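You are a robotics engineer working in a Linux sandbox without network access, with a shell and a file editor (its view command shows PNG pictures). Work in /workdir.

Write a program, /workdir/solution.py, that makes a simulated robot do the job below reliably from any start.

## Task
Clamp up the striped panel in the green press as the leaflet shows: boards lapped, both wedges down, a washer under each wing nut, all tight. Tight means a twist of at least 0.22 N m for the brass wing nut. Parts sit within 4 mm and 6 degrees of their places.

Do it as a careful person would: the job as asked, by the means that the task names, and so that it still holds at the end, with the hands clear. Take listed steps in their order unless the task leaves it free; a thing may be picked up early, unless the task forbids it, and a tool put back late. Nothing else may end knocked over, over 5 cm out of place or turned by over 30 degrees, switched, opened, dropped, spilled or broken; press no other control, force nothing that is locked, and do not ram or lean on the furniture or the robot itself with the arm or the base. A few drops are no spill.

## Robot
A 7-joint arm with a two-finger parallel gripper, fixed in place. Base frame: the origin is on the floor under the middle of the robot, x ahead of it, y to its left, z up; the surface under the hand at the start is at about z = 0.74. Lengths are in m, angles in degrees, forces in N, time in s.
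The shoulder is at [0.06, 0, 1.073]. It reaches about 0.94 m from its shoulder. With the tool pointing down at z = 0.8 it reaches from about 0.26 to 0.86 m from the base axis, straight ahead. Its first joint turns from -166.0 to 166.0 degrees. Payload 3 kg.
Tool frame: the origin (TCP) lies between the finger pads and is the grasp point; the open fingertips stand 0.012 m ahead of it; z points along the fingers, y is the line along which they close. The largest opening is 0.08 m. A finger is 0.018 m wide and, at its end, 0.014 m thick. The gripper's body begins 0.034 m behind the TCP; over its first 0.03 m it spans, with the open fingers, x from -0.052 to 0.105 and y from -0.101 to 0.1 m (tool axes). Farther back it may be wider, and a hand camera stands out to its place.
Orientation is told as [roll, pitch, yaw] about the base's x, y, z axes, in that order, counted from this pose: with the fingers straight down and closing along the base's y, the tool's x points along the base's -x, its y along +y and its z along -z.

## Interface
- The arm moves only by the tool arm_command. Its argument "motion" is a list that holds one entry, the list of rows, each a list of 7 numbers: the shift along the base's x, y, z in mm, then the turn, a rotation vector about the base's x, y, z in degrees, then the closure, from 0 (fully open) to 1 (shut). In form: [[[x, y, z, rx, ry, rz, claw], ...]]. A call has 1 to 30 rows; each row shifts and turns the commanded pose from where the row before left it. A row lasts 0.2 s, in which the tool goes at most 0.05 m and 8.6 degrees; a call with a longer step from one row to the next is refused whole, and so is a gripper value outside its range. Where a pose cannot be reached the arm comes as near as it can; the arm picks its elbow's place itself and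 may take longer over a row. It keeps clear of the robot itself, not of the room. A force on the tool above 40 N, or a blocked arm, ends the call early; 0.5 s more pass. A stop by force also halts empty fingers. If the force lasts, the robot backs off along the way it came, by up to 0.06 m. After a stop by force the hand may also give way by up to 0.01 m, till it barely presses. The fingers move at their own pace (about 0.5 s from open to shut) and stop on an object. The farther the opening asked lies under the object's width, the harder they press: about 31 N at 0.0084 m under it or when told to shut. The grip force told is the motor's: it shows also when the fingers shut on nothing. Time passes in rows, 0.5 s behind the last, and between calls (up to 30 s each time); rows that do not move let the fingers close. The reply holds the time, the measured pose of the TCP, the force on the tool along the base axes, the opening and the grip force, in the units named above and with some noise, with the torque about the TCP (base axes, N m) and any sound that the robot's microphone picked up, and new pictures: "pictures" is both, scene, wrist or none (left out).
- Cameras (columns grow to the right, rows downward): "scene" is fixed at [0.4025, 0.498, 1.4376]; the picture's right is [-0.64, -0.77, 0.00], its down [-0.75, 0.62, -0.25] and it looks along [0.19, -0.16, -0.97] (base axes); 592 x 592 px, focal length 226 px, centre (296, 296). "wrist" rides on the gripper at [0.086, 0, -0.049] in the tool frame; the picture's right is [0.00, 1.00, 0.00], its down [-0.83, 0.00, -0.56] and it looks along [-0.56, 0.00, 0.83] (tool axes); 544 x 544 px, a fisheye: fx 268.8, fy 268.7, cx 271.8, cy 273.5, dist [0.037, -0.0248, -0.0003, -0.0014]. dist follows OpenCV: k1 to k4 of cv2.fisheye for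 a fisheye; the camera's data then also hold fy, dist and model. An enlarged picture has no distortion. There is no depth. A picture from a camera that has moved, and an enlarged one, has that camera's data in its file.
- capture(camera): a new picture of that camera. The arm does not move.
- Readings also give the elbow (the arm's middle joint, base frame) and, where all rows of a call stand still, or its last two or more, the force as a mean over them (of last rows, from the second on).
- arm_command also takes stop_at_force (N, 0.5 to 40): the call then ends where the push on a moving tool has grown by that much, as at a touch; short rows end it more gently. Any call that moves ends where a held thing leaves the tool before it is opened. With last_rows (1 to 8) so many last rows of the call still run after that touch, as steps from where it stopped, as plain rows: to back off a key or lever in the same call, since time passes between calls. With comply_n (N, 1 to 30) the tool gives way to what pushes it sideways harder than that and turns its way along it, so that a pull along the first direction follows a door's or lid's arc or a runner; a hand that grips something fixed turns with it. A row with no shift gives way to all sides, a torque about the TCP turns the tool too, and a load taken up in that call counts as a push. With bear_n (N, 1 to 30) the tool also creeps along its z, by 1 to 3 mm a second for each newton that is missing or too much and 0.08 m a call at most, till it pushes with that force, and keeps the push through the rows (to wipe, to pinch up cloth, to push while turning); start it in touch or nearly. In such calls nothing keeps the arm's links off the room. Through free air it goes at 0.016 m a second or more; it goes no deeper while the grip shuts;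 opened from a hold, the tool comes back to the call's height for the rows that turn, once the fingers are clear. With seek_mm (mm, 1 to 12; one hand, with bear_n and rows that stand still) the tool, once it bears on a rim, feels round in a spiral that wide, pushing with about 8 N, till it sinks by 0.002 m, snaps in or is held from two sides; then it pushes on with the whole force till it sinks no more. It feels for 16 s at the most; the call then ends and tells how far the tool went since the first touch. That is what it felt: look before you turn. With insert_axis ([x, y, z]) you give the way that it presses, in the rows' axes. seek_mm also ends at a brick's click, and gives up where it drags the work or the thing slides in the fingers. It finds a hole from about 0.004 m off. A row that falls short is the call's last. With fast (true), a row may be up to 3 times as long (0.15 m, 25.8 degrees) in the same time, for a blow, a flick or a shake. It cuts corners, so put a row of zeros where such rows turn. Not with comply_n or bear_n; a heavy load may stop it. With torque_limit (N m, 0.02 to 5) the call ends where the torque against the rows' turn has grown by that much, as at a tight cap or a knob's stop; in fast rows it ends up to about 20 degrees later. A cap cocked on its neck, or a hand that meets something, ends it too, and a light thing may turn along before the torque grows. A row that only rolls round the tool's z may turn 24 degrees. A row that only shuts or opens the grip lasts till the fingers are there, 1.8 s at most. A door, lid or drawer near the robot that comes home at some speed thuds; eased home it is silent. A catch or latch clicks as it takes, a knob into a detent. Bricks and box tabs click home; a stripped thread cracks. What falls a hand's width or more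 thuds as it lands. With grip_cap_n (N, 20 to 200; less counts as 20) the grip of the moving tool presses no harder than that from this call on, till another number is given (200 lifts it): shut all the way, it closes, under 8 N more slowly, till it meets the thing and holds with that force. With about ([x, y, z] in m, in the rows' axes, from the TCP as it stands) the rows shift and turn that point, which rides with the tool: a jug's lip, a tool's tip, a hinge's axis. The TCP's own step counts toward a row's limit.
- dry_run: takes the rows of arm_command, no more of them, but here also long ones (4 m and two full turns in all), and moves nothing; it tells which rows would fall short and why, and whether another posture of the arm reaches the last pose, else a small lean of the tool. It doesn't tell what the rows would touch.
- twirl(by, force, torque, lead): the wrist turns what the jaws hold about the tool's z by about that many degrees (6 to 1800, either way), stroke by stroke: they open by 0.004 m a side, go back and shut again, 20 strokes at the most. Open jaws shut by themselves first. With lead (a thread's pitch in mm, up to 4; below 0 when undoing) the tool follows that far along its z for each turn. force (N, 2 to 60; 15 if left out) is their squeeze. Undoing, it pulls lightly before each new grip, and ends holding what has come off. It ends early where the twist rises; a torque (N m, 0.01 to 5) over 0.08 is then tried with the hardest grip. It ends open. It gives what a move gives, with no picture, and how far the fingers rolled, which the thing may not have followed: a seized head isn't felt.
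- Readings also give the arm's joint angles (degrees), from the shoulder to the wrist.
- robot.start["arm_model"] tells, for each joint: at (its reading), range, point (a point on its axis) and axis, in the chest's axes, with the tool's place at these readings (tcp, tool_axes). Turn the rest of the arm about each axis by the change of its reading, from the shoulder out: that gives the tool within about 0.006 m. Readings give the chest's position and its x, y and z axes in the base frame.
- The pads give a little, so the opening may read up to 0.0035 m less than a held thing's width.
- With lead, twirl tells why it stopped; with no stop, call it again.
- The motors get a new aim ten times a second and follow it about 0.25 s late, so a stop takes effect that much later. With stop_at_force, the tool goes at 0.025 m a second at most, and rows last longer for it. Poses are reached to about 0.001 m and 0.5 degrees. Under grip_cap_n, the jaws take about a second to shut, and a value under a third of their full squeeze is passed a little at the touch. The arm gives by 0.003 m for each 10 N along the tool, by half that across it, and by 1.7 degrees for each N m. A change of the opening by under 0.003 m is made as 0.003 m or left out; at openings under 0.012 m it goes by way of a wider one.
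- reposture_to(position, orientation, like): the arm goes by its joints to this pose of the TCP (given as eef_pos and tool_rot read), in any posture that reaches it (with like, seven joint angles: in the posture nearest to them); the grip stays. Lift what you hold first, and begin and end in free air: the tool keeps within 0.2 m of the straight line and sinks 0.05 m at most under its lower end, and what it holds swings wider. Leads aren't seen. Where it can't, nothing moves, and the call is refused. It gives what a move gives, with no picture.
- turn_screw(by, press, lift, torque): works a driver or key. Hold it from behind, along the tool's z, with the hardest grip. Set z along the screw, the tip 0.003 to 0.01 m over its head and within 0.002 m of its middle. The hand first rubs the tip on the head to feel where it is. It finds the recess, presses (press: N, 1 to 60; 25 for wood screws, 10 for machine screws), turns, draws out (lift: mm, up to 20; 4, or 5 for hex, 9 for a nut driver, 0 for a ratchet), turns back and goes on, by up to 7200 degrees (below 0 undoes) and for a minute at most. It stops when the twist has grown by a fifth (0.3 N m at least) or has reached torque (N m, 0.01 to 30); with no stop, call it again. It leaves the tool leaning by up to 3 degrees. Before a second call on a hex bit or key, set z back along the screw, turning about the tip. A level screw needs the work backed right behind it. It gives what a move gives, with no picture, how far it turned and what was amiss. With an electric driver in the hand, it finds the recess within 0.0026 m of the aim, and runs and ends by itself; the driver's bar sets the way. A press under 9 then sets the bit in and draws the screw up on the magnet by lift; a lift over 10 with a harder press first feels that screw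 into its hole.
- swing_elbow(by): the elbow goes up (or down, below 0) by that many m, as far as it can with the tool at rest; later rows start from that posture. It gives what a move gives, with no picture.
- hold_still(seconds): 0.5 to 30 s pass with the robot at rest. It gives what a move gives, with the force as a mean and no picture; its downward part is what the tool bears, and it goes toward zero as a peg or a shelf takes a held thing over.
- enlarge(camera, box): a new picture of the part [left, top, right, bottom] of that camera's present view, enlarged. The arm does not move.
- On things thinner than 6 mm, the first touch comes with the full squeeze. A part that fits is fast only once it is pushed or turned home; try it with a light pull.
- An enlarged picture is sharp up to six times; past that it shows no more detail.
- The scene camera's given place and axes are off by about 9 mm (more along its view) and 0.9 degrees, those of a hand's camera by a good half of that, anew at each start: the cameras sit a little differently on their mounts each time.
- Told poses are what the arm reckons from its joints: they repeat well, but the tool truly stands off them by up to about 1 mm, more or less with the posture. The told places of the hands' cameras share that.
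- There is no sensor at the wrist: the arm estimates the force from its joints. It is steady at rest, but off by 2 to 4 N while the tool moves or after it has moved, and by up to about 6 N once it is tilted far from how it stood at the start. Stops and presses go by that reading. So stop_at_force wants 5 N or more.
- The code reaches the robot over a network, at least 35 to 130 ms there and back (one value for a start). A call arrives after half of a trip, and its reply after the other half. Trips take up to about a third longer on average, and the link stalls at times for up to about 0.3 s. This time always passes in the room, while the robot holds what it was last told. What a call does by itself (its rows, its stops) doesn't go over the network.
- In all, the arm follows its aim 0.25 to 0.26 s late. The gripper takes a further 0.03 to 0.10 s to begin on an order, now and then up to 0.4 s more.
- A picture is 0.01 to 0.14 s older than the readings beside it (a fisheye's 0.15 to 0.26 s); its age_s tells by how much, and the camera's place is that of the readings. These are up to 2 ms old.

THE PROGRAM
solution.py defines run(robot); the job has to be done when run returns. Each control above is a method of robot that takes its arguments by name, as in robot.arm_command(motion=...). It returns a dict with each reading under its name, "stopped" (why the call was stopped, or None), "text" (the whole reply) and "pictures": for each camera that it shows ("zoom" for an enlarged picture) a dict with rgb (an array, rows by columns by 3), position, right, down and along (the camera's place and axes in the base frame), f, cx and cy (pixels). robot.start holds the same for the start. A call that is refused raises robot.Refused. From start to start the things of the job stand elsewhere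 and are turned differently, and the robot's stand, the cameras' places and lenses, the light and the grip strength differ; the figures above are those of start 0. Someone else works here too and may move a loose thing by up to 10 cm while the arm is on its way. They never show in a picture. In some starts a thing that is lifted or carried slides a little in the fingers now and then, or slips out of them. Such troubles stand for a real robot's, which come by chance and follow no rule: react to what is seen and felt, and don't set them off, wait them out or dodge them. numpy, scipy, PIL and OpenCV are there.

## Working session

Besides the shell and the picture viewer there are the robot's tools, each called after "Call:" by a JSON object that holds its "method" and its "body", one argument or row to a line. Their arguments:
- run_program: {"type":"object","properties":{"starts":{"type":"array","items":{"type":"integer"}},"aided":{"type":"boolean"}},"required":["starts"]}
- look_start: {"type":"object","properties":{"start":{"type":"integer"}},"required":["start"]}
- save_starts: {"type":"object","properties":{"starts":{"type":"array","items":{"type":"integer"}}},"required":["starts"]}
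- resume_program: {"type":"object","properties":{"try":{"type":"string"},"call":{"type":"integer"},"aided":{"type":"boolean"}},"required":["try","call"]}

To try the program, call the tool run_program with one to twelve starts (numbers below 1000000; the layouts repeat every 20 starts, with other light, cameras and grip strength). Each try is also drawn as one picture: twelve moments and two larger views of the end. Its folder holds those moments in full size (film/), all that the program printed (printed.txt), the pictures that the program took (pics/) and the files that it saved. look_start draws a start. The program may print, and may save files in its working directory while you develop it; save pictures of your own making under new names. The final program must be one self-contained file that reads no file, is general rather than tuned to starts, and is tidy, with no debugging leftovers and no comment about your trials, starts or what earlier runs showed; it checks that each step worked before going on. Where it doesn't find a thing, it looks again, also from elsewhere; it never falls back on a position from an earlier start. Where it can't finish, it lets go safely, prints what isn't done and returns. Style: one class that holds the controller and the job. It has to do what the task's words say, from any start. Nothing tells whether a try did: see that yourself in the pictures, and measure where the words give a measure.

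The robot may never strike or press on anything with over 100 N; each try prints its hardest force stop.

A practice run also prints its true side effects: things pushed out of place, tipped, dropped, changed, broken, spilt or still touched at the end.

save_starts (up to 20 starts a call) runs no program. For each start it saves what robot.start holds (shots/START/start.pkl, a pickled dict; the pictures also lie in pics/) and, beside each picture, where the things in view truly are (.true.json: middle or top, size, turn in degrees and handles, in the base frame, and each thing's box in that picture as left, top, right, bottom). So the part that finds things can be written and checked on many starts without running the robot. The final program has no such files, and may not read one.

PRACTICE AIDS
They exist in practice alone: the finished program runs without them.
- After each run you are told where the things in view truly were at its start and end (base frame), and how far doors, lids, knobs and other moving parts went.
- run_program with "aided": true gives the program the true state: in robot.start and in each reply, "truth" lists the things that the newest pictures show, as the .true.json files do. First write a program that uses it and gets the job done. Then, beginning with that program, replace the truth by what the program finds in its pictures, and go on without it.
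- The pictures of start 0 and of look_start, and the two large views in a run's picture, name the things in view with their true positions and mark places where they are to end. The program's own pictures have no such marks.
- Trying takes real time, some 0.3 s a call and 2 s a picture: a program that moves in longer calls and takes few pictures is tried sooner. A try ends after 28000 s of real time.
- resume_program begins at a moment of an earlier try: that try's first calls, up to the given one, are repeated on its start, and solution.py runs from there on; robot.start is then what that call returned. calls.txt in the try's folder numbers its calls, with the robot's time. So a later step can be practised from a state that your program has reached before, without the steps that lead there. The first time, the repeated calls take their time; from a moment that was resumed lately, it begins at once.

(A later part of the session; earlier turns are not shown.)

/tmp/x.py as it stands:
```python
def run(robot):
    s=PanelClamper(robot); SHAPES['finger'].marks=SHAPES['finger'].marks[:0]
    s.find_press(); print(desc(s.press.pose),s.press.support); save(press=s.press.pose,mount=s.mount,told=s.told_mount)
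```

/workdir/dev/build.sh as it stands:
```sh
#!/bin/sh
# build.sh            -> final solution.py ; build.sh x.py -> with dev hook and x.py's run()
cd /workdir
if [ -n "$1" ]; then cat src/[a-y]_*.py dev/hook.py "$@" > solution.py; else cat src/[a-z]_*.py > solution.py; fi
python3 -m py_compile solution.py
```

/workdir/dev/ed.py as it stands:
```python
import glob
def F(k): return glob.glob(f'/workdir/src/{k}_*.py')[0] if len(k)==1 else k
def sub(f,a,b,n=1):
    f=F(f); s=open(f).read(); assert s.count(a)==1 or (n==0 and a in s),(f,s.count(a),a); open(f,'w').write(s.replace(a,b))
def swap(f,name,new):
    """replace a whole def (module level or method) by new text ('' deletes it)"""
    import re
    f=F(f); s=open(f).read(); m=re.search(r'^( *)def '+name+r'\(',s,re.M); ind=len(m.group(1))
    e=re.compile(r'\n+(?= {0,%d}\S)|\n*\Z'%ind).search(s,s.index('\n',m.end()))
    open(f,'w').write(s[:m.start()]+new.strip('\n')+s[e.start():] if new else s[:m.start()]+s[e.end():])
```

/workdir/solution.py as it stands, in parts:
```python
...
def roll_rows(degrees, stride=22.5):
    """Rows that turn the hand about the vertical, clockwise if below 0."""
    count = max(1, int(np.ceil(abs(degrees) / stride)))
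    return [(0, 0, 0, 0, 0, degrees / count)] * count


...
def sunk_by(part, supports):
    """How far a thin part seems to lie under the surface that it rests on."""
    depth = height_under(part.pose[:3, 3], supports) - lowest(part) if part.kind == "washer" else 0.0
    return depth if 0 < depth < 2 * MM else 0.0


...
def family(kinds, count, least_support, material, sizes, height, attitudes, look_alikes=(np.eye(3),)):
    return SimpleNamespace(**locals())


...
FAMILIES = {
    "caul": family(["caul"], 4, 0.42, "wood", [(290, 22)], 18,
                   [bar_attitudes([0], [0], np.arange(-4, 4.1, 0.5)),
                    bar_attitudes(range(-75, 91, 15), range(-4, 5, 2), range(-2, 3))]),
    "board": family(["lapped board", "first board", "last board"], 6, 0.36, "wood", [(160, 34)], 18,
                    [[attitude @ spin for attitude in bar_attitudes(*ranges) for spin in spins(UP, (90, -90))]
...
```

```bash
cd /workdir && cat src/d_find.py
```

```text
# ---------------------------------------------------------------- finding things

def ground_grid(centre, half, step, height):
    ticks = np.arange(-half, half, step)
    xs, ys = np.meshgrid(ticks + centre[0], ticks + centre[1])
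    return np.dstack([xs, ys, np.full_like(xs, height)])


def log_colours(rgb):
    return np.log(cv2.GaussianBlur(rgb.astype(np.float32), (0, 0), 1) + 6)


def is_green(colours):
    red, green, blue = np.moveaxis(colours, -1, 0)
    return (green - 0.7 * red - 0.3 * blue > 0.075) & (green > blue + 0.1) & (green > red - 0.05)


def green_base(pictures, centre, half):
    """The rough pose of the press's green base, its y pointing away from the robot, or None."""
    step, best, least = 4 * MM, None, 0.08
    grid = ground_grid(centre, half, step, BENCH_Z + 20 * MM)
    for picture in pictures:
        where = picture_pixels(picture, apply(inverse(camera_pose(picture)), grid))
        mask = is_green(log_colours(sample(picture["rgb"], where, 0))).astype(np.uint8)
        mask = cv2.morphologyEx(mask, cv2.MORPH_CLOSE, np.ones((7, 7), np.uint8))
        for outline in cv2.findContours(mask, cv2.RETR_EXTERNAL, cv2.CHAIN_APPROX_NONE)[0]:
            middle, sides, angle = cv2.minAreaRect(outline)
            misfit = np.abs(np.sort(sides) * step - (0.19, 0.31)).sum()
            if misfit < least:
                place = grid[0, 0] + np.r_[middle, 0] * step
                across = heading(place) + wrapped(angle + 90 * (sides[0] > sides[1]) - heading(place), 180)
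                best, least = pose(place, turn(UP, across - 90)), misfit
    return best


def press_in(view, rough):
    guesses = [thing("press", rough @ pose(rotation=turn(UP, angle))) for angle in (-2, 0, 2)]
    press = search(guesses, [view], lattice((27, 27, 24), 3), 3, others=())[0]
    fit(press, [view], reach=6, doubt=spread(8, (1, 1, 2)))
    return press


def best_supported(parts):
    return max(parts, key=lambda part: part.support)


def calibrate(rough, views, mount):
    """The press and the camera's mount that fit views of the press and the fingers.

    The press is taken to stand on the bench till the fingers tell its height more finely.
    """
    press = best_supported(press_in(view, rough @ pose(rotation=spin))
                           for view, spin in product(views[:2], spins(UP, (0, 180))))
    seen = [press_in(view, press.pose) for view in views]
    pairs = [(view.tool, inverse(view.camera) @ one.pose) for view, one in zip(views, seen)
             if one.support > 0.8 * press.support]

    def misfit(steps):
        corners = press.shape.corners[0]
        target = apply(nudged(press.pose, steps[:6]), corners)
        gaps = [apply(tool @ nudged(mount, steps[6:]) @ relative, corners) - target
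                for tool, relative in pairs]
        return np.r_[np.ravel(gaps), 0.2 * steps[6:9], 20 * (target[corners[:, 2] < 0, 2].mean() - BENCH_Z)] / MM

    steps = least_squares(misfit, np.zeros(12), x_scale=MM, loss="soft_l1").x
    press.pose, mount = nudged(press.pose, steps[:6]), nudged(mount, steps[6:])
    for reach, rise, with_fingers in ((3, 0.1, False), (3.5, 5, True)):
        for view in views:
            view.camera = view.tool @ mount
        mount = nudged(mount, fit(press, views, reach=reach, doubt=spread((5, 5, rise), 1),
                                  mount_doubt=spread(5, 0.7), with_fingers=with_fingers))
    return press, mount


def mark_foreground(view, material, centre, known):
    """Marks what stands out from the grey bench as this material, save the hand and known parts."""
    colours = log_colours(view.rgb)
    covered = silhouette(view, hand_parts(view.tool, view.opening) + known)
    view.clear = 1 - cv2.dilate(covered, np.ones((5, 5), np.uint8)).astype(np.float32)
    span = min(0.17, np.linalg.norm(view.camera[:3, 3] - centre) * len(covered) / view.f / 2)
    where = project(view, ground_grid(centre, span, span / 40, BENCH_Z))
    bench = np.exp(sample(colours, where)[sample(view.clear * ~is_green(colours), where, 0) > 0.99])
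    if len(bench) < 100:
        bench = np.full((1, 3), 130.0)
    tint = bench[:, 0] - bench[:, 2]
    bench = bench[tint <= np.percentile(tint, 45)]
    view.light = colours.mean(2)
    view.tint = colours - np.median(np.log(bench), axis=0).astype(np.float32)
    red, green, blue = np.moveaxis(view.tint, -1, 0)
    bright = np.clip((np.exp(view.light) - np.percentile(bench.mean(1), 85) - 15) / 35, 0, 1)
    warm = np.clip((red - blue - 0.1) / 0.2, 0, 1)
    yellow = np.clip((green - blue - 1.2 * np.abs(red - green) - 0.04) / 0.2, 0, 1)
    strength = {"wood": warm + bright, "steel": bright - warm - yellow, "brass": yellow + 0.7 * (warm + bright)}
    view.foreground = (np.clip(strength[material], 0, 1) * view.clear).astype(np.float32)
    view.foreground[is_green(colours) & (red < green - 0.08)] = 0


def foreground_map(views, grid):
    """The foreground that the views agree on, at the height of a grid."""
    layers = []
    for view in views:
        where = project(view, grid)
        filled = cv2.morphologyEx(sample(view.foreground, where), cv2.MORPH_CLOSE,
                                  cv2.getStructuringElement(cv2.MORPH_ELLIPSE, (5, 5)))
        layers.append(np.where(sample(view.clear, where, 0) > 0.99, filled, 2))
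    least = np.min(layers, axis=0)
    return np.where(least < 2, least, 0).astype(np.float32)


def patches(views, centre, half, height, sizes):
    """Places and headings of foreground patches of about these sizes (mm), the clearest first."""
    step = 2.0
    grid = ground_grid(centre, half, step * MM, height)
    image = foreground_map(views, grid)
    pivot = ((len(image) - 1) / 2,) * 2
    best, headings = np.zeros_like(image), np.zeros_like(image)
    for length, width in sizes:
        cells = int(length / step), int(width / step)
        for angle in np.arange(0, 180, min(30, 450 / length)):
            matrix = cv2.getRotationMatrix2D(pivot, angle, 1)
            level = cv2.warpAffine(image, matrix, image.shape)
            inside = cv2.blur(level, (cells[0] - 1 | 1, cells[1] - 1 | 1))
            strips = cv2.blur(level, (3, cells[1] | 1)), cv2.blur(level, (cells[0] | 1, 3))
            round_about = [np.roll(strip, side * (count // 2 + 3), axis)
                           for strip, count, axis in zip(strips, cells, (1, 0)) for side in (1, -1)]
            contrast = inside - 0.5 * np.mean(round_about, axis=0) - 0.3 * np.max(round_about, axis=0)
            contrast = cv2.warpAffine(contrast, matrix, image.shape, flags=cv2.WARP_INVERSE_MAP | 1)
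            headings[contrast > best] = angle
            best = np.maximum(best, contrast)
    found = []
    while best.max() > 0.25 and len(found) < 12:
        row, column = np.unravel_index(best.argmax(), best.shape)
        frame = pose(grid[row, column], turn(UP, headings[row, column]))
        found.append(SimpleNamespace(pose=frame, score=best[row, column]))
        local = np.abs(apply(inverse(frame), grid)) / MM
        best[(local[..., 0] < 0.6 * length + 8) & (local[..., 1] < 0.6 * width + 8)] = 0
    return found


def find_mat(views, near):
    """The mat near a pose: it is a little lighter than the bench. Wood must be marked in the views."""
    step, best, mat = 2 * MM, 0.0, None
    flat = ground_grid((0, 0), 0.26, step, 0)
    size = np.ptp(SHAPES["mat"].points, axis=0)
    bare = [np.where(cv2.erode(view.clear * (view.foreground < 0.2), np.ones((5, 5))), view.light, np.nan)
            for view in views]
    for angle in np.arange(-30, 30.1, 0.75):
        frame = near @ pose(rotation=turn(UP, angle))
        lights = np.array([sample(light, project(view, apply(frame, flat)), np.nan)
                           for view, light in zip(views, bare)])
        score, shift = 0.0, np.zeros(3)
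        for axis, rows in enumerate((lights, lights.transpose(0, 2, 1))):
            slopes = np.ma.masked_invalid(rows[:, 70:-70:2, 2:] - rows[:, 70:-70:2, :-2])
            rises = np.ma.median(slopes, axis=(0, 1)).filled(0) * np.minimum(slopes.count((0, 1)) / 40, 1)
            rises += 5 * np.clip(slopes.filled(0), -0.15, 0.15).mean((0, 1))
            span = round(size[axis] / step)
            pairs = rises[:-span] - rises[span:]
            score, shift[axis] = score + pairs.max(), flat[0, pairs.argmax() + 1, 0] + size[axis] / 2
        if score > best:
            best, mat = score, thing("mat", frame @ pose(shift), support=score)
    return mat


def find_leaflet(view, near):
    """The leaflet that stands about at a pose, leaning toward its x."""
    mark_foreground(view, "wood", near[:3, 3], [])
    guesses = [thing("leaflet", near @ pose((ahead, 0, 0), turn(UP, angle)))
               for ahead, angle in product((-0.06, 0, 0.06), range(-21, 22, 3))]
    guesses = search(guesses, [view], lattice((30, 160, 0), 5) @ near[:3, :3].T, 7.5)[:8]
    for leaflet in guesses:
        fit(leaflet, [view], reach=12, doubt=spread((10, 10, 2), (1, 1, 3)))
    return best_supported(guesses)


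def spins(axis, angles):
    return [turn(axis, angle) for angle in angles]


def all_attitudes(step, period):
    """Rotations about step degrees apart, for a shape that repeats after period degrees round its z."""
    attitudes = []
    for tilt in np.arange(0, 181, step):
        count = max(1, round(360 * np.sin(np.radians(tilt)) / step))
        attitudes += [turn(UP, way) @ turn((1, 0, 0), tilt) @ turn(UP, roll)
                      for way in np.arange(count) * 360 / count for roll in np.arange(0, period, step)]
    return attitudes


def bar_attitudes(rolls, pitches, yaws=(0,)):
    """Attitudes of a bar that lies about along x."""
    return list(Rotation.from_euler("xyz", list(product(rolls, pitches, yaws)), degrees=True).as_matrix())


def family(kinds, count, least_support, material, sizes, height, attitudes, look_alikes=(np.eye(3),)):
    return SimpleNamespace(**locals())


# Sizes are those of a part's patch from above, at its height over the bench (mm). Attitudes are
# tried in sets, the likeliest first. Look-alikes are turns after which a part looks much the same.
FAMILIES = {
    "caul": family(["caul"], 4, 0.42, "wood", [(290, 22)], 18,
                   [bar_attitudes([0], [0], np.arange(-4, 4.1, 0.5)),
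                    bar_attitudes(range(-75, 91, 15), range(-4, 5, 2), range(-2, 3))]),
    "board": family(["lapped board", "first board", "last board"], 6, 0.36, "wood", [(160, 34)], 18,
                    [[attitude @ spin for attitude in bar_attitudes(*ranges) for spin in spins(UP, (90, -90))]
                     for ranges in (([0], [0], range(-6, 7)), (range(-40, 41, 10), (-4, 0, 4), (-2, 0, 2)))],
                    spins(UP, (0, 180))),
    "washer": family(["washer"], 4, 0.5, "steel", [(22, 22)], 19,
                     [[np.eye(3)], [attitude for attitude in all_attitudes(15, 1) if attitude[2, 2] > 0.4]]),
    "nut": family(["nut"], 4, 0.42, "brass", [(34, 14), (20, 20)], 15,
                  [spins(UP, range(0, 180, 10))
                   + [spin @ turn((1, 0, 0), 120) for spin in spins(UP, range(0, 360, 10))],
                   all_attitudes(20, 180)]),
    "wedge": family(["wedge"], 2, 0.62, "wood", [(48, 22), (22, 22)], 23,
                    [spins(UP, range(0, 90, 10))
                     + [spin @ turn((0, 1, 0), 90) for spin in spins(UP, range(0, 180, 10))],
                     [attitude for attitude in all_attitudes(15, 90) if attitude[2, 2] > -0.1]],
                    [spin @ end for spin in spins(UP, (0, 90)) for end in spins((1, 0, 0), (0, 180))]),
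}


def resting(kind, position, attitude, level):
    """A part over a position, its lowest point on a level."""
    depth = (SHAPES[kind].points @ attitude[2]).min()
    return thing(kind, pose((*position[:2], level - depth), attitude))


def strays(group, centre, views, supports):
    """Guesses of how a part of a family may lie on the supports near a centre, the likeliest first."""
    half, found = max(length for length, _ in group.sizes) / 2, []
    step, attitudes = 4, group.attitudes[0]
    if half > 50:
        along_x = rotation_between(long_axis(thing(group.kinds[0], pose())), np.eye(3)[0])
        step, attitudes = 7, bar_attitudes([0], np.arange(-2, 3) * 750 / half, np.arange(0, 180, 400 / half)) @ along_x
    shifts = lattice((100, 100, 44), step)
    heights = (centre + shifts)[:, 2] - height_under(centre + shifts, supports)
    guesses = []
    for strip in np.array_split(shifts[(heights > 0) & (heights < 1.2 * half * MM)], 4):
        guesses += search([thing(group.kinds[0], pose(centre, attitude)) for attitude in attitudes], views, strip, step)
    for guess in sorted(guesses, key=lambda guess: -guess.score):
        if all(distance(guess, other) > 0.02 for other in found):
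            found.append(guess)
    return found


def identify(group, rough, levels, views, others):
    """The part of a family that close views show near a rough pose, resting on one of the levels."""
    step, fitted = 3, []
    shifts = np.vstack([lattice((12, 12, 0), step) + UP * (level - levels[0]) for level in levels])
    for attitudes, doubt in zip(group.attitudes, (spread((10, 10, 0.3), (0.1, 0.1, 20)), spread(10, 20))):
        guesses = [resting(kind, rough[:3, 3], rough[:3, :3] @ attitude, levels[0])
                   for kind in group.kinds for attitude in attitudes]
        leaders = []
        for guess in search(guesses, views, shifts, step):
            if len(leaders) < 3 and all(np.trace(guess.pose[:3, :3].T @ other.pose[:3, :3]) < 2.98
                                        for other in leaders):
                leaders.append(guess)
        for guess in leaders:
            if is_long(guess):
                search([guess], views, np.outer(np.arange(-60, 61, 2) * MM, long_axis(guess)), 2)
            fit(guess, views, others, reach=4, doubt=doubt)
        lead = best_supported(leaders)
        variants = [thing(kind, lead.pose @ pose(rotation=twist))
                    for kind in group.kinds for twist in group.look_alikes]
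        for variant in variants:
            fit(variant, views, others, reach=3)
        fitted += variants
        if best_supported(fitted).support > 0.7:
            break
    part = best_supported(fitted)
    if part.kind in ("caul", "washer") and part.pose[2, 2] < 0:
        part.pose = part.pose @ pose(rotation=turn((1, 0, 0), 180))
    return part


def relocate(part, view, others, pivot, twists, reaches, doubts):
    """Finds a part near its known pose in one view. The farther off a pose is, the better it must fit.

    It is sought turned by the twists and shifted within the reaches (mm), in the axes of the pivot.
    The two doubts are those of a part that has stayed and of one that has not. Tells whether it stayed.
    """
    axes, expected = pivot[:3, :3], inverse(pivot) @ part.pose
    guesses = [thing(part.kind, pivot @ pose(rotation=twist) @ expected) for twist in twists]
    guesses = [thing(part.kind, part.pose), thing(part.kind, part.pose),
               *search(guesses, [view], lattice(reaches, 1.5) @ axes.T, 1.5, others)[:4]]
    for index, guess in enumerate(guesses):
        fit(guess, [view], others, reach=2.5, doubt=doubts[index > 0], play=EXACT, axes=axes)
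        change = inverse(pivot) @ guess.pose @ inverse(expected)
        off = np.linalg.norm(change[:3, 3]) / MM + np.degrees(Rotation.from_matrix(change[:3, :3]).magnitude())
        guess.merit = guess.support - (index > 0) * min(0.02 + 0.005 * off, 0.12)
    best = max(guesses, key=lambda guess: guess.merit)
    part.pose, part.support = best.pose, best.support
    return best is guesses[0]


def nut_over_washer(nut, level, view):
    """A nut near its known pose and the washer on a level under it, as one view shows them.

    The nut gives a line of sight; its size and the washer tell where on that line it is.
    """
    def nut_near(position, reaches, doubt):
        guesses = [thing("nut", pose(position, spin)) for spin in spins(UP, range(0, 180, 4))]
        guesses = search(guesses, [view], lattice(reaches, 1), 1, others=())[:3]
        for guess in guesses:
            fit(guess, [view], reach=2, doubt=spread(doubt, (0.1, 0.1, 5)), play=EXACT)
        return best_supported(guesses)

    rough, pairs = nut_near(nut.pose[:3, 3], (10, 10, 0), 3), []
    sight = rough.pose[:3, 3] - view.camera[:3, 3]
    for height in level + NUT_OVER_WASHER + np.arange(-1, 9, 0.7) * MM:
        above = thing("nut", shifted(rough.pose, sight / sight[2] * (height - rough.pose[2, 3])))
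        washer = thing("washer", pose((*above.pose[:2, 3], level)))
        for part, others in ((washer, [above]), (above, [])):
            fit(part, [view], others, reach=1.5, doubt=spread((1, 1, 0.1), 0.1), play=EXACT)
        pairs.append((above, washer))
    _, washer = max(pairs, key=lambda pair: pair[0].support + pair[1].support)
    seen = nut_near(washer.pose[:3, 3] + UP * (NUT_OVER_WASHER + 4 * MM), (0, 0, 5), (0.3, 0.3, 1))
    seen.support = max(seen.support, rough.support)
    return seen, washer


def is_walnut(board, views):
    """Walnut is redder for its brightness than pale wood."""
    face = apply(board.pose, lattice((8, 60, 0), 4) + (-3 * MM, 0, 7 * MM))
    tints = np.vstack([sample(view.tint, project(view, face)[None])[0] for view in views])
    red, green, _ = np.median(tints, axis=0)
    return red - green > 0.06 + 0.2 * max(green, 0)


def has_plain_top(board, views, others):
    """Whether a board's top runs out to its +x side, where the others have their tongue."""
    rims = [thing(kind, board.pose) for kind in ("last board", "lapped board")]
    for rim in rims:
        rim.shape = copy(rim.shape)
        rim.shape.edges = rim.shape.edges[(rim.shape.edges[:, :3:2] > (10 * MM, 5 * MM)).all(1)]
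        fit(rim, views, others, reach=1, doubt=spread(0.3, 0.1))
    return rims[0].support > 4 * rims[1].support + 0.15


def overhang_evidence(board, view, others, side):
    """Above 0 if a view shows a notch under this side of the board's near end, below 0 if solid wood.

    The notch's place is compared with the wood beside and over it; where those two differ, the end is hidden.
    """
    behind = apply(inverse(board.pose), view.camera[:3, 3])[1]
    middles = [(side * x, np.copysign(79.5, behind), z) for x, z in ((14.7, -3.3), (8.5, -3.3), (14, 3))]
    spots = apply(board.pose, np.array(middles)[:, None] * MM + lattice((1.3, 0, 1.3), 0.4))
    notch, beside, over = sample(view.layers[0], project(view, spots), np.nan).mean(1)
    covered = any(hidden(np.vstack(spots), view.camera[:3, 3], other, MM).any()
                  for other in hand_parts(view.tool, view.opening) + others)
    if abs(behind) < 0.13 or covered or np.isnan([notch, beside, over]).any() or np.linalg.norm(beside - over) > 2:
        return 0.0
    return min(np.linalg.norm(notch - beside) - 1, 1.0)


def family_of(kind):
    return next(name for name, group in FAMILIES.items() if kind in group.kinds)
```

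```bash
cd /workdir && cat src/f_stock.py src/z_run.py
```

```text
    # ------------------------------------------------------------ taking stock

    @property
    def fixed(self):
        return [self.press, *self.placed]

    @property
    def mats(self):
        return [part for part in self.furniture if part.kind == "mat"]

    @property
    def leaflets(self):
        return [part for part in self.furniture if part.kind == "leaflet"]

    def on_press(self, part):
        return height_under(part.pose[:3, 3], [self.press]) > MAT_Z

    def locate_leaflet(self):
        """Finds the leaflet behind the press, so that the arm can keep clear of it."""
        near, sightings = self.bench @ pose((0, 0.2, 0), turn(UP, 90)), []
        span = apply(near, block((-70, 150), (-330, 330), (0, 260)) * MM)
        for offset in ((-0.3, 0, 0.44), (-0.27, 0.1, 0.38), (-0.27, -0.1, 0.38)):
            if all(leaflet.support < 0.7 for leaflet in sightings):
                view, = self.look_round(near[:3, 3], span, heading(near[:3, 0]), [offset], (-10, -20))
                sightings.append(find_leaflet(view, near))
        leaflet = best_supported(sightings)
        if leaflet.support > 0.3:
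            self.furniture.append(leaflet)

    def survey(self, frame, height):
        """Three pictures from high above a stretch of the bench."""
        centre = frame[:3, 3]
        offsets = [(-0.08, 0, height + 0.03), (-0.11, 0.15, height), (-0.11, -0.15, height)]
        rim = centre + lathe([(280, 0)]) * MM
        views = self.look_round(centre, rim, heading(centre), offsets, (10, 0, -10, -20))
        self.lift_elbow()
        return views

    def examine(self, name, rough, levels):
        """Looks closely at a patch; the part of that family which lies there, or None."""
        group, centre = FAMILIES[name], rough[:3, 3]
        half, yaw = max(length for length, _ in group.sizes) / 2, heading(centre)
        if half > 50:
            yaw += wrapped(heading(rough[:3, 0]) - yaw, 180)
        back = 0.09 + 1.3 * half * MM
        offsets = [(-back, 0.085, 0.165), (-0.7 * half * MM, 0, 0.19 + 0.3 * half * MM), (-back, -0.085, 0.165)]
        span = apply(rough, block((-half - 20, half + 20), (-35, 35), (-15, 25)) * MM)
        views = self.look_round(centre, span, yaw, offsets)
        others = self.fixed + self.loose
        for view in views:
            mark_foreground(view, group.material, centre, others)
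            ignore_edges(view, self.fixed)
        floors = height_under(apply(rough, lattice((min(half + 10, 60), 20, 0), 20)), self.mats + self.fixed)
        levels = np.r_[levels, floors, [WASHER_BAR_Z] * (name == "washer")]
        part = identify(group, rough, np.unique(levels.round(3)), views, others)
        solids = [thing("press without studs", self.press.pose), *self.placed, *self.loose]
        if (min(part.support, part.end_support + 0.15) < group.least_support or lowest(part) < BENCH_Z - 5 * MM
                or any(gap_between(part, other) < -4 * MM or encloses(other, part.pose[:3, 3]) for other in solids)):
            return None
        part.walnut = name == "board" and is_walnut(part, views)
        return self.tell_board(part, views, others) if name == "board" else part

    def tell_board(self, board, views, others):
        """Tells which of the boards of its wood this one is, and which way round it lies."""
        variants = [thing("lapped board", board.pose @ pose(rotation=spin)) for spin in spins(UP, (0, 180))]
        for variant in variants:
            fit(variant, views, others, reach=3)
        lapped, kind, notched = best_supported(variants), "lapped board", np.inf
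        if board.walnut and not any(part.walnut for part in self.placed):
            notched = self.weigh_ends(lapped, views, others, sides=[-1])
            kind = kind if notched > 0 else "first board"
        elif not board.walnut and has_plain_top(lapped, views, others):
            kind = "last board"
            if self.weigh_ends(lapped, views, others, sides=[-1, 1]) < 0:
                lapped.pose = lapped.pose @ pose(rotation=turn(UP, 180))
        board = thing(kind, lapped.pose, walnut=board.walnut, notched=notched)
        fit(board, views, others, reach=2)
        return board

    def compare_walnut_boards(self):
        """Of three walnut boards, the one that looks least notched is the edge board."""
        boards = sorted((part for part in self.loose if part.walnut), key=lambda board: board.notched)
        kinds = [kind for kind, walnut in PANEL if walnut]
        if len(boards) == len(kinds):
            for board, kind in zip(boards, kinds):
                board.kind, board.shape = kind, SHAPES[kind]

    def weigh_ends(self, board, views, others, sides):
        """The evidence for an overhang on a board's -x side; looks at its ends till that is clear."""
        def weigh(view):
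            return sum(-side * overhang_evidence(board, view, others, side) for side in sides)

        evidence = sum(map(weigh, views))
        outward = board.pose[:3, 1] * np.sign(board.pose[:2, 1] @ board.pose[:2, 3])
        for ahead, left in ((outward, 0), (-outward, 0.04), (-outward, -0.04)):
            if abs(evidence) < 1.1:
                end = board.pose[:3, 3] - 0.08 * ahead
                with suppress(OutOfReach):
                    view, = self.look_round(end, end + lattice((20, 20, 0), 20), heading(ahead), [(-0.12, left, 0.165)])
                    evidence += weigh(view)
        return evidence

    def add_part(self, name, rough, levels=()):
        """Adds the part at a patch to the loose ones; tells whether one lies there."""
        count = len(self.loose)
        with suppress(OutOfReach):
            self.loose += filter(None, [self.examine(name, rough, levels)])
        return len(self.loose) > count

    def missing(self, name):
        group = FAMILIES[name]
        return group.count - sum(part.kind in group.kinds for part in self.loose + self.placed)

    def follow_mat(self, frame, views):
        """Finds a mat. If it has been moved, the parts that lay on it have to be found anew."""
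        for view in views:
            mark_foreground(view, "wood", frame[:3, 3], self.fixed)
        seen = find_mat(views, frame)
        mat = next((mat for mat in self.mats if distance(mat, seen) < 0.3), None)
        if mat is None:
            self.furniture.append(seen)
        elif np.linalg.norm(apply(seen.pose - mat.pose, mat.shape.points), axis=1).max() > 0.01:
            self.loose = [part for part in self.loose if height_under(part.pose[:3, 3], [mat]) == BENCH_Z]
            change = seen.pose @ inverse(mat.pose)
            for part in [mat, *(part for part in self.furniture if part.kind == "washer bar"
                                and distance(part, mat) < 0.25)]:
                part.pose = change @ part.pose

    def forget_moved(self, frame, views):
        """Forgets the loose parts round a frame that the views no longer show in their places."""
        for part in list(self.loose):
            if np.linalg.norm((part.pose - frame)[:3, 3]) < 0.28 and not self.on_press(part):
                seen, others = thing(part.kind, part.pose), [other for other in self.loose if other is not part]
                fit(seen, views, self.fixed + others, reach=3, doubt=STAYED)
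                if min(seen.support, seen.end_support) < 0.38:
                    self.loose = others

    def take_stock(self, wanted=None, places=MAT_PLACES, height=0.34):
        """Finds the loose parts that are not yet known, from above these places beside the press.

        Patches that came to nothing before are only tried again for the wanted family.
        """
        frames = [self.bench @ pose((right, -0.03, MAT_Z - BENCH_Z)) for right in places]
        surveys = [(frame, self.survey(frame, height)) for frame in frames]
        for frame, views in surveys * (places == MAT_PLACES):
            self.follow_mat(frame, views)
            self.forget_moved(frame, views)
        for name, group in FAMILIES.items():
            found = []
            for frame, views in surveys * (self.missing(name) > 0):
                for view in views:
                    mark_foreground(view, group.material, frame[:3, 3], self.fixed + self.loose + self.leaflets)
                found += patches(views, frame[:3, 3], 0.3, BENCH_Z + group.height * MM, group.sizes)
            tries = 6 if name == wanted else 4
            for patch in sorted(found, key=lambda patch: -self.promise(name, patch)):
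                if tries and self.missing(name) > 0 and self.promise(name, patch) > (-1 if name == wanted else 0):
                    if not self.add_part(name, patch.pose):
                        self.false_patches.append((name, patch))
                        tries -= 1
        self.compare_walnut_boards()
        self.stock_is_fresh = True

    def promise(self, name, patch):
        """How likely a patch is to be a part of that family which is not yet known."""
        right, away, _ = apply(inverse(self.bench), patch.pose[:3, 3])
        front = BENCH_FRONT + (0.012 if name in ("caul", "board") else -0.015)
        if (abs(right) > BENCH_HALF_LENGTH - 0.03 or not front < away < 0.3
                or any(distance(part, patch) < 0.02 for part in self.loose)):
            return -np.inf
        corner = SHAPES["mat"].points.max(0)[:2]
        off_mats = min(np.linalg.norm(np.maximum(np.abs(inverse(mat.pose) @ patch.pose)[:2, 3] - corner, 0))
                       for mat in self.mats)
        in_vain = sum(old_name == name and distance(old, patch) < 0.015 for old_name, old in self.false_patches)
        return patch.score - min(2.5 * off_mats, 0.4) - 0.6 * np.sqrt(in_vain)

    def parts_for(self, place):
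        """The loose parts that would fit a place. Where none is known, looks again, also from elsewhere."""
        name = family_of(place.kind)
        for round_number, (places, height) in enumerate([*SEARCH_ROUNDS, (None, None)]):
            parts = [part for part in self.loose if (part.kind, part.walnut) == (place.kind, place.walnut)]
            if parts or places is None:
                return parts
            if round_number or self.missing(name) <= 0:
                self.loose = [part for part in self.loose if family_of(part.kind) != name]
            self.take_stock(name, places, height)
            for right in places * (round_number > 0):
                if self.missing(name) > 0:
                    self.seek_stray(name, apply(self.bench, (right, 0, 0)))

    def seek_stray(self, name, place):
        """Seeks a part that may have fallen onto the press or onto other parts; tells whether it was found."""
        centre = np.array([*place[:2], BENCH_Z + 0.046])
        offsets = [(-0.11, 0.1, 0.21), (-0.04, 0, 0.25), (-0.11, -0.1, 0.21)]
        views = self.look_round(centre, centre + lathe([(160, 0)]) * MM, heading(centre), offsets)
        supports = self.mats + self.fixed + self.loose
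        for view in views:
            ignore_edges(view, supports + self.leaflets)
        return any(self.add_part(name, lengthwise(guess), lowest(guess) + np.array([-4, 0, 4]) * MM)
                   for guess in strays(FAMILIES[name], centre, views, supports)[:3])

    def find_again(self, part, stayed):
        """Takes stock to find a part; one that has probably stayed is first sought where it was last known."""
        name, place = family_of(part.kind), part.pose[:3, 3]
        rough = pose((*place[:2], height_under(place, self.mats + self.fixed) + 0.01),
                     turn(UP, heading(long_axis(part))))
        if not (stayed and (self.add_part(name, rough) or self.seek_stray(name, place))):
            self.take_stock(name)
            if not stayed and self.missing(name) > 0:
                self.seek_stray(name, place)


def run(robot):
    PanelClamper(robot).work()
```

```bash
cd /workdir && python3 - <<'E'
exec(open('dev/ed.py').read())
sub('c','"""How far a thin part seems to lie under the surface that it rests on."""','"""How far a washer seems to lie under the surface that it rests on; 0 for any other part."""')
sub('c','''    count = max(1, int(np.ceil(abs(degrees) / stride)))
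    return [(0, 0, 0, 0, 0, degrees / count)] * count''','''    number = max(1, int(np.ceil(abs(degrees) / stride)))
    return [(0, 0, 0, 0, 0, degrees / number)] * number''')
sub('d','''        count = max(1, round(360 * np.sin(np.radians(tilt)) / step))''','''        number = max(1, round(360 * np.sin(np.radians(tilt)) / step))''')
sub('d','np.arange(count) * 360 / count for roll','np.arange(number) * 360 / number for roll')
sub('d','''side * (count // 2 + 3), axis)
                           for strip, count, axis in''','''side * (extent // 2 + 3), axis)
                           for strip, extent, axis in''')
sub('d','def family(kinds, count, least','def family(kinds, number, least')
sub('f','group.count - sum','group.number - sum')
sub('f','''        count = len(self.loose)
''','''        known = len(self.loose)
''')
sub('f','return len(self.loose) > count','return len(self.loose) > known')
E
grep -n "count" src/*.py | grep -v count_in | cut -c1-170; sh dev/build.sh; python3 -m pyflakes solution.py 2>&1 | head -5; awk 'length>120' solution.py | wc -l; diff -r src dev/src16 | grep -c '^[<>]'; grep -n -E "open\(|pickle|import os|imwrite|/workdir" solution.py; python3 -c "
import solution as S; print({k:(v.number,len(v.attitudes[1])) for k,v in S.FAMILIES.items()}, S.roll_rows(50))"; rm -rf __pycache__; wc solution.py
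```

```text
src/a_geometry.py:10:from itertools import chain, count, islice, product
src/a_geometry.py:240:NUMBERS = count()
src/b_vision.py:27:    The layers of other pictures may be added to it; then only edges that show in all of them count.
src/d_find.py:156:            rises = np.ma.median(slopes, axis=(0, 1)).filled(0) * np.minimum(slopes.count((0, 1)) / 40, 1)
src/g_handle.py:405:        while len(mishaps) < MOST_MISHAPS and mishaps.count(Impasse) < MOST_IMPASSES:
src/h_job.py:176:        for strokes in count():
python3.13: No module named pyflakes
0
22
{'caul': (4, 300), 'board': (6, 162), 'washer': (4, 57), 'nut': (4, 954), 'wedge': (2, 624)} [(0, 0, 0, 0, 0, 16.666666666666668), (0, 0, 0, 0, 0, 16.666666666666668), (0, 0, 0, 0, 0, 16.666666666666668)]
  2384  14380 120602 solution.py
```

```bash
cd /workdir && python3 - <<'E'
import ast,re,builtins,symtable
src=open('solution.py').read(); t=ast.parse(src)
names=[n.name for n in ast.walk(t) if isinstance(n,(ast.FunctionDef,ast.ClassDef))]
for n in t.body:
    if isinstance(n,ast.Assign): names+=[x.id for tg in n.targets for x in ast.walk(tg) if isinstance(x,ast.Name)]
    if isinstance(n,(ast.Import,ast.ImportFrom)): names+=[(a.asname or a.name) for a in n.names]
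print('unused',[n for n in names if len(re.findall(r'\b'+n+r'\b',src))<2])
top=symtable.symtable(src,'s','exec'); G={s.get_name() for s in top.get_symbols() if s.is_assigned() or s.is_imported()}
def walk(tb):
    for s in tb.get_symbols():
        if s.is_global() and s.is_referenced() and s.get_name() not in G and not hasattr(builtins,s.get_name()): print('undefined',tb.get_name(),s.get_name())
    for c in tb.get_children(): walk(c)
walk(top)
E
rm -rf dev/src17; cp -r src dev/src17; cp solution.py dev/final_candidate_058.py
```

```text
unused ['__init__']
```

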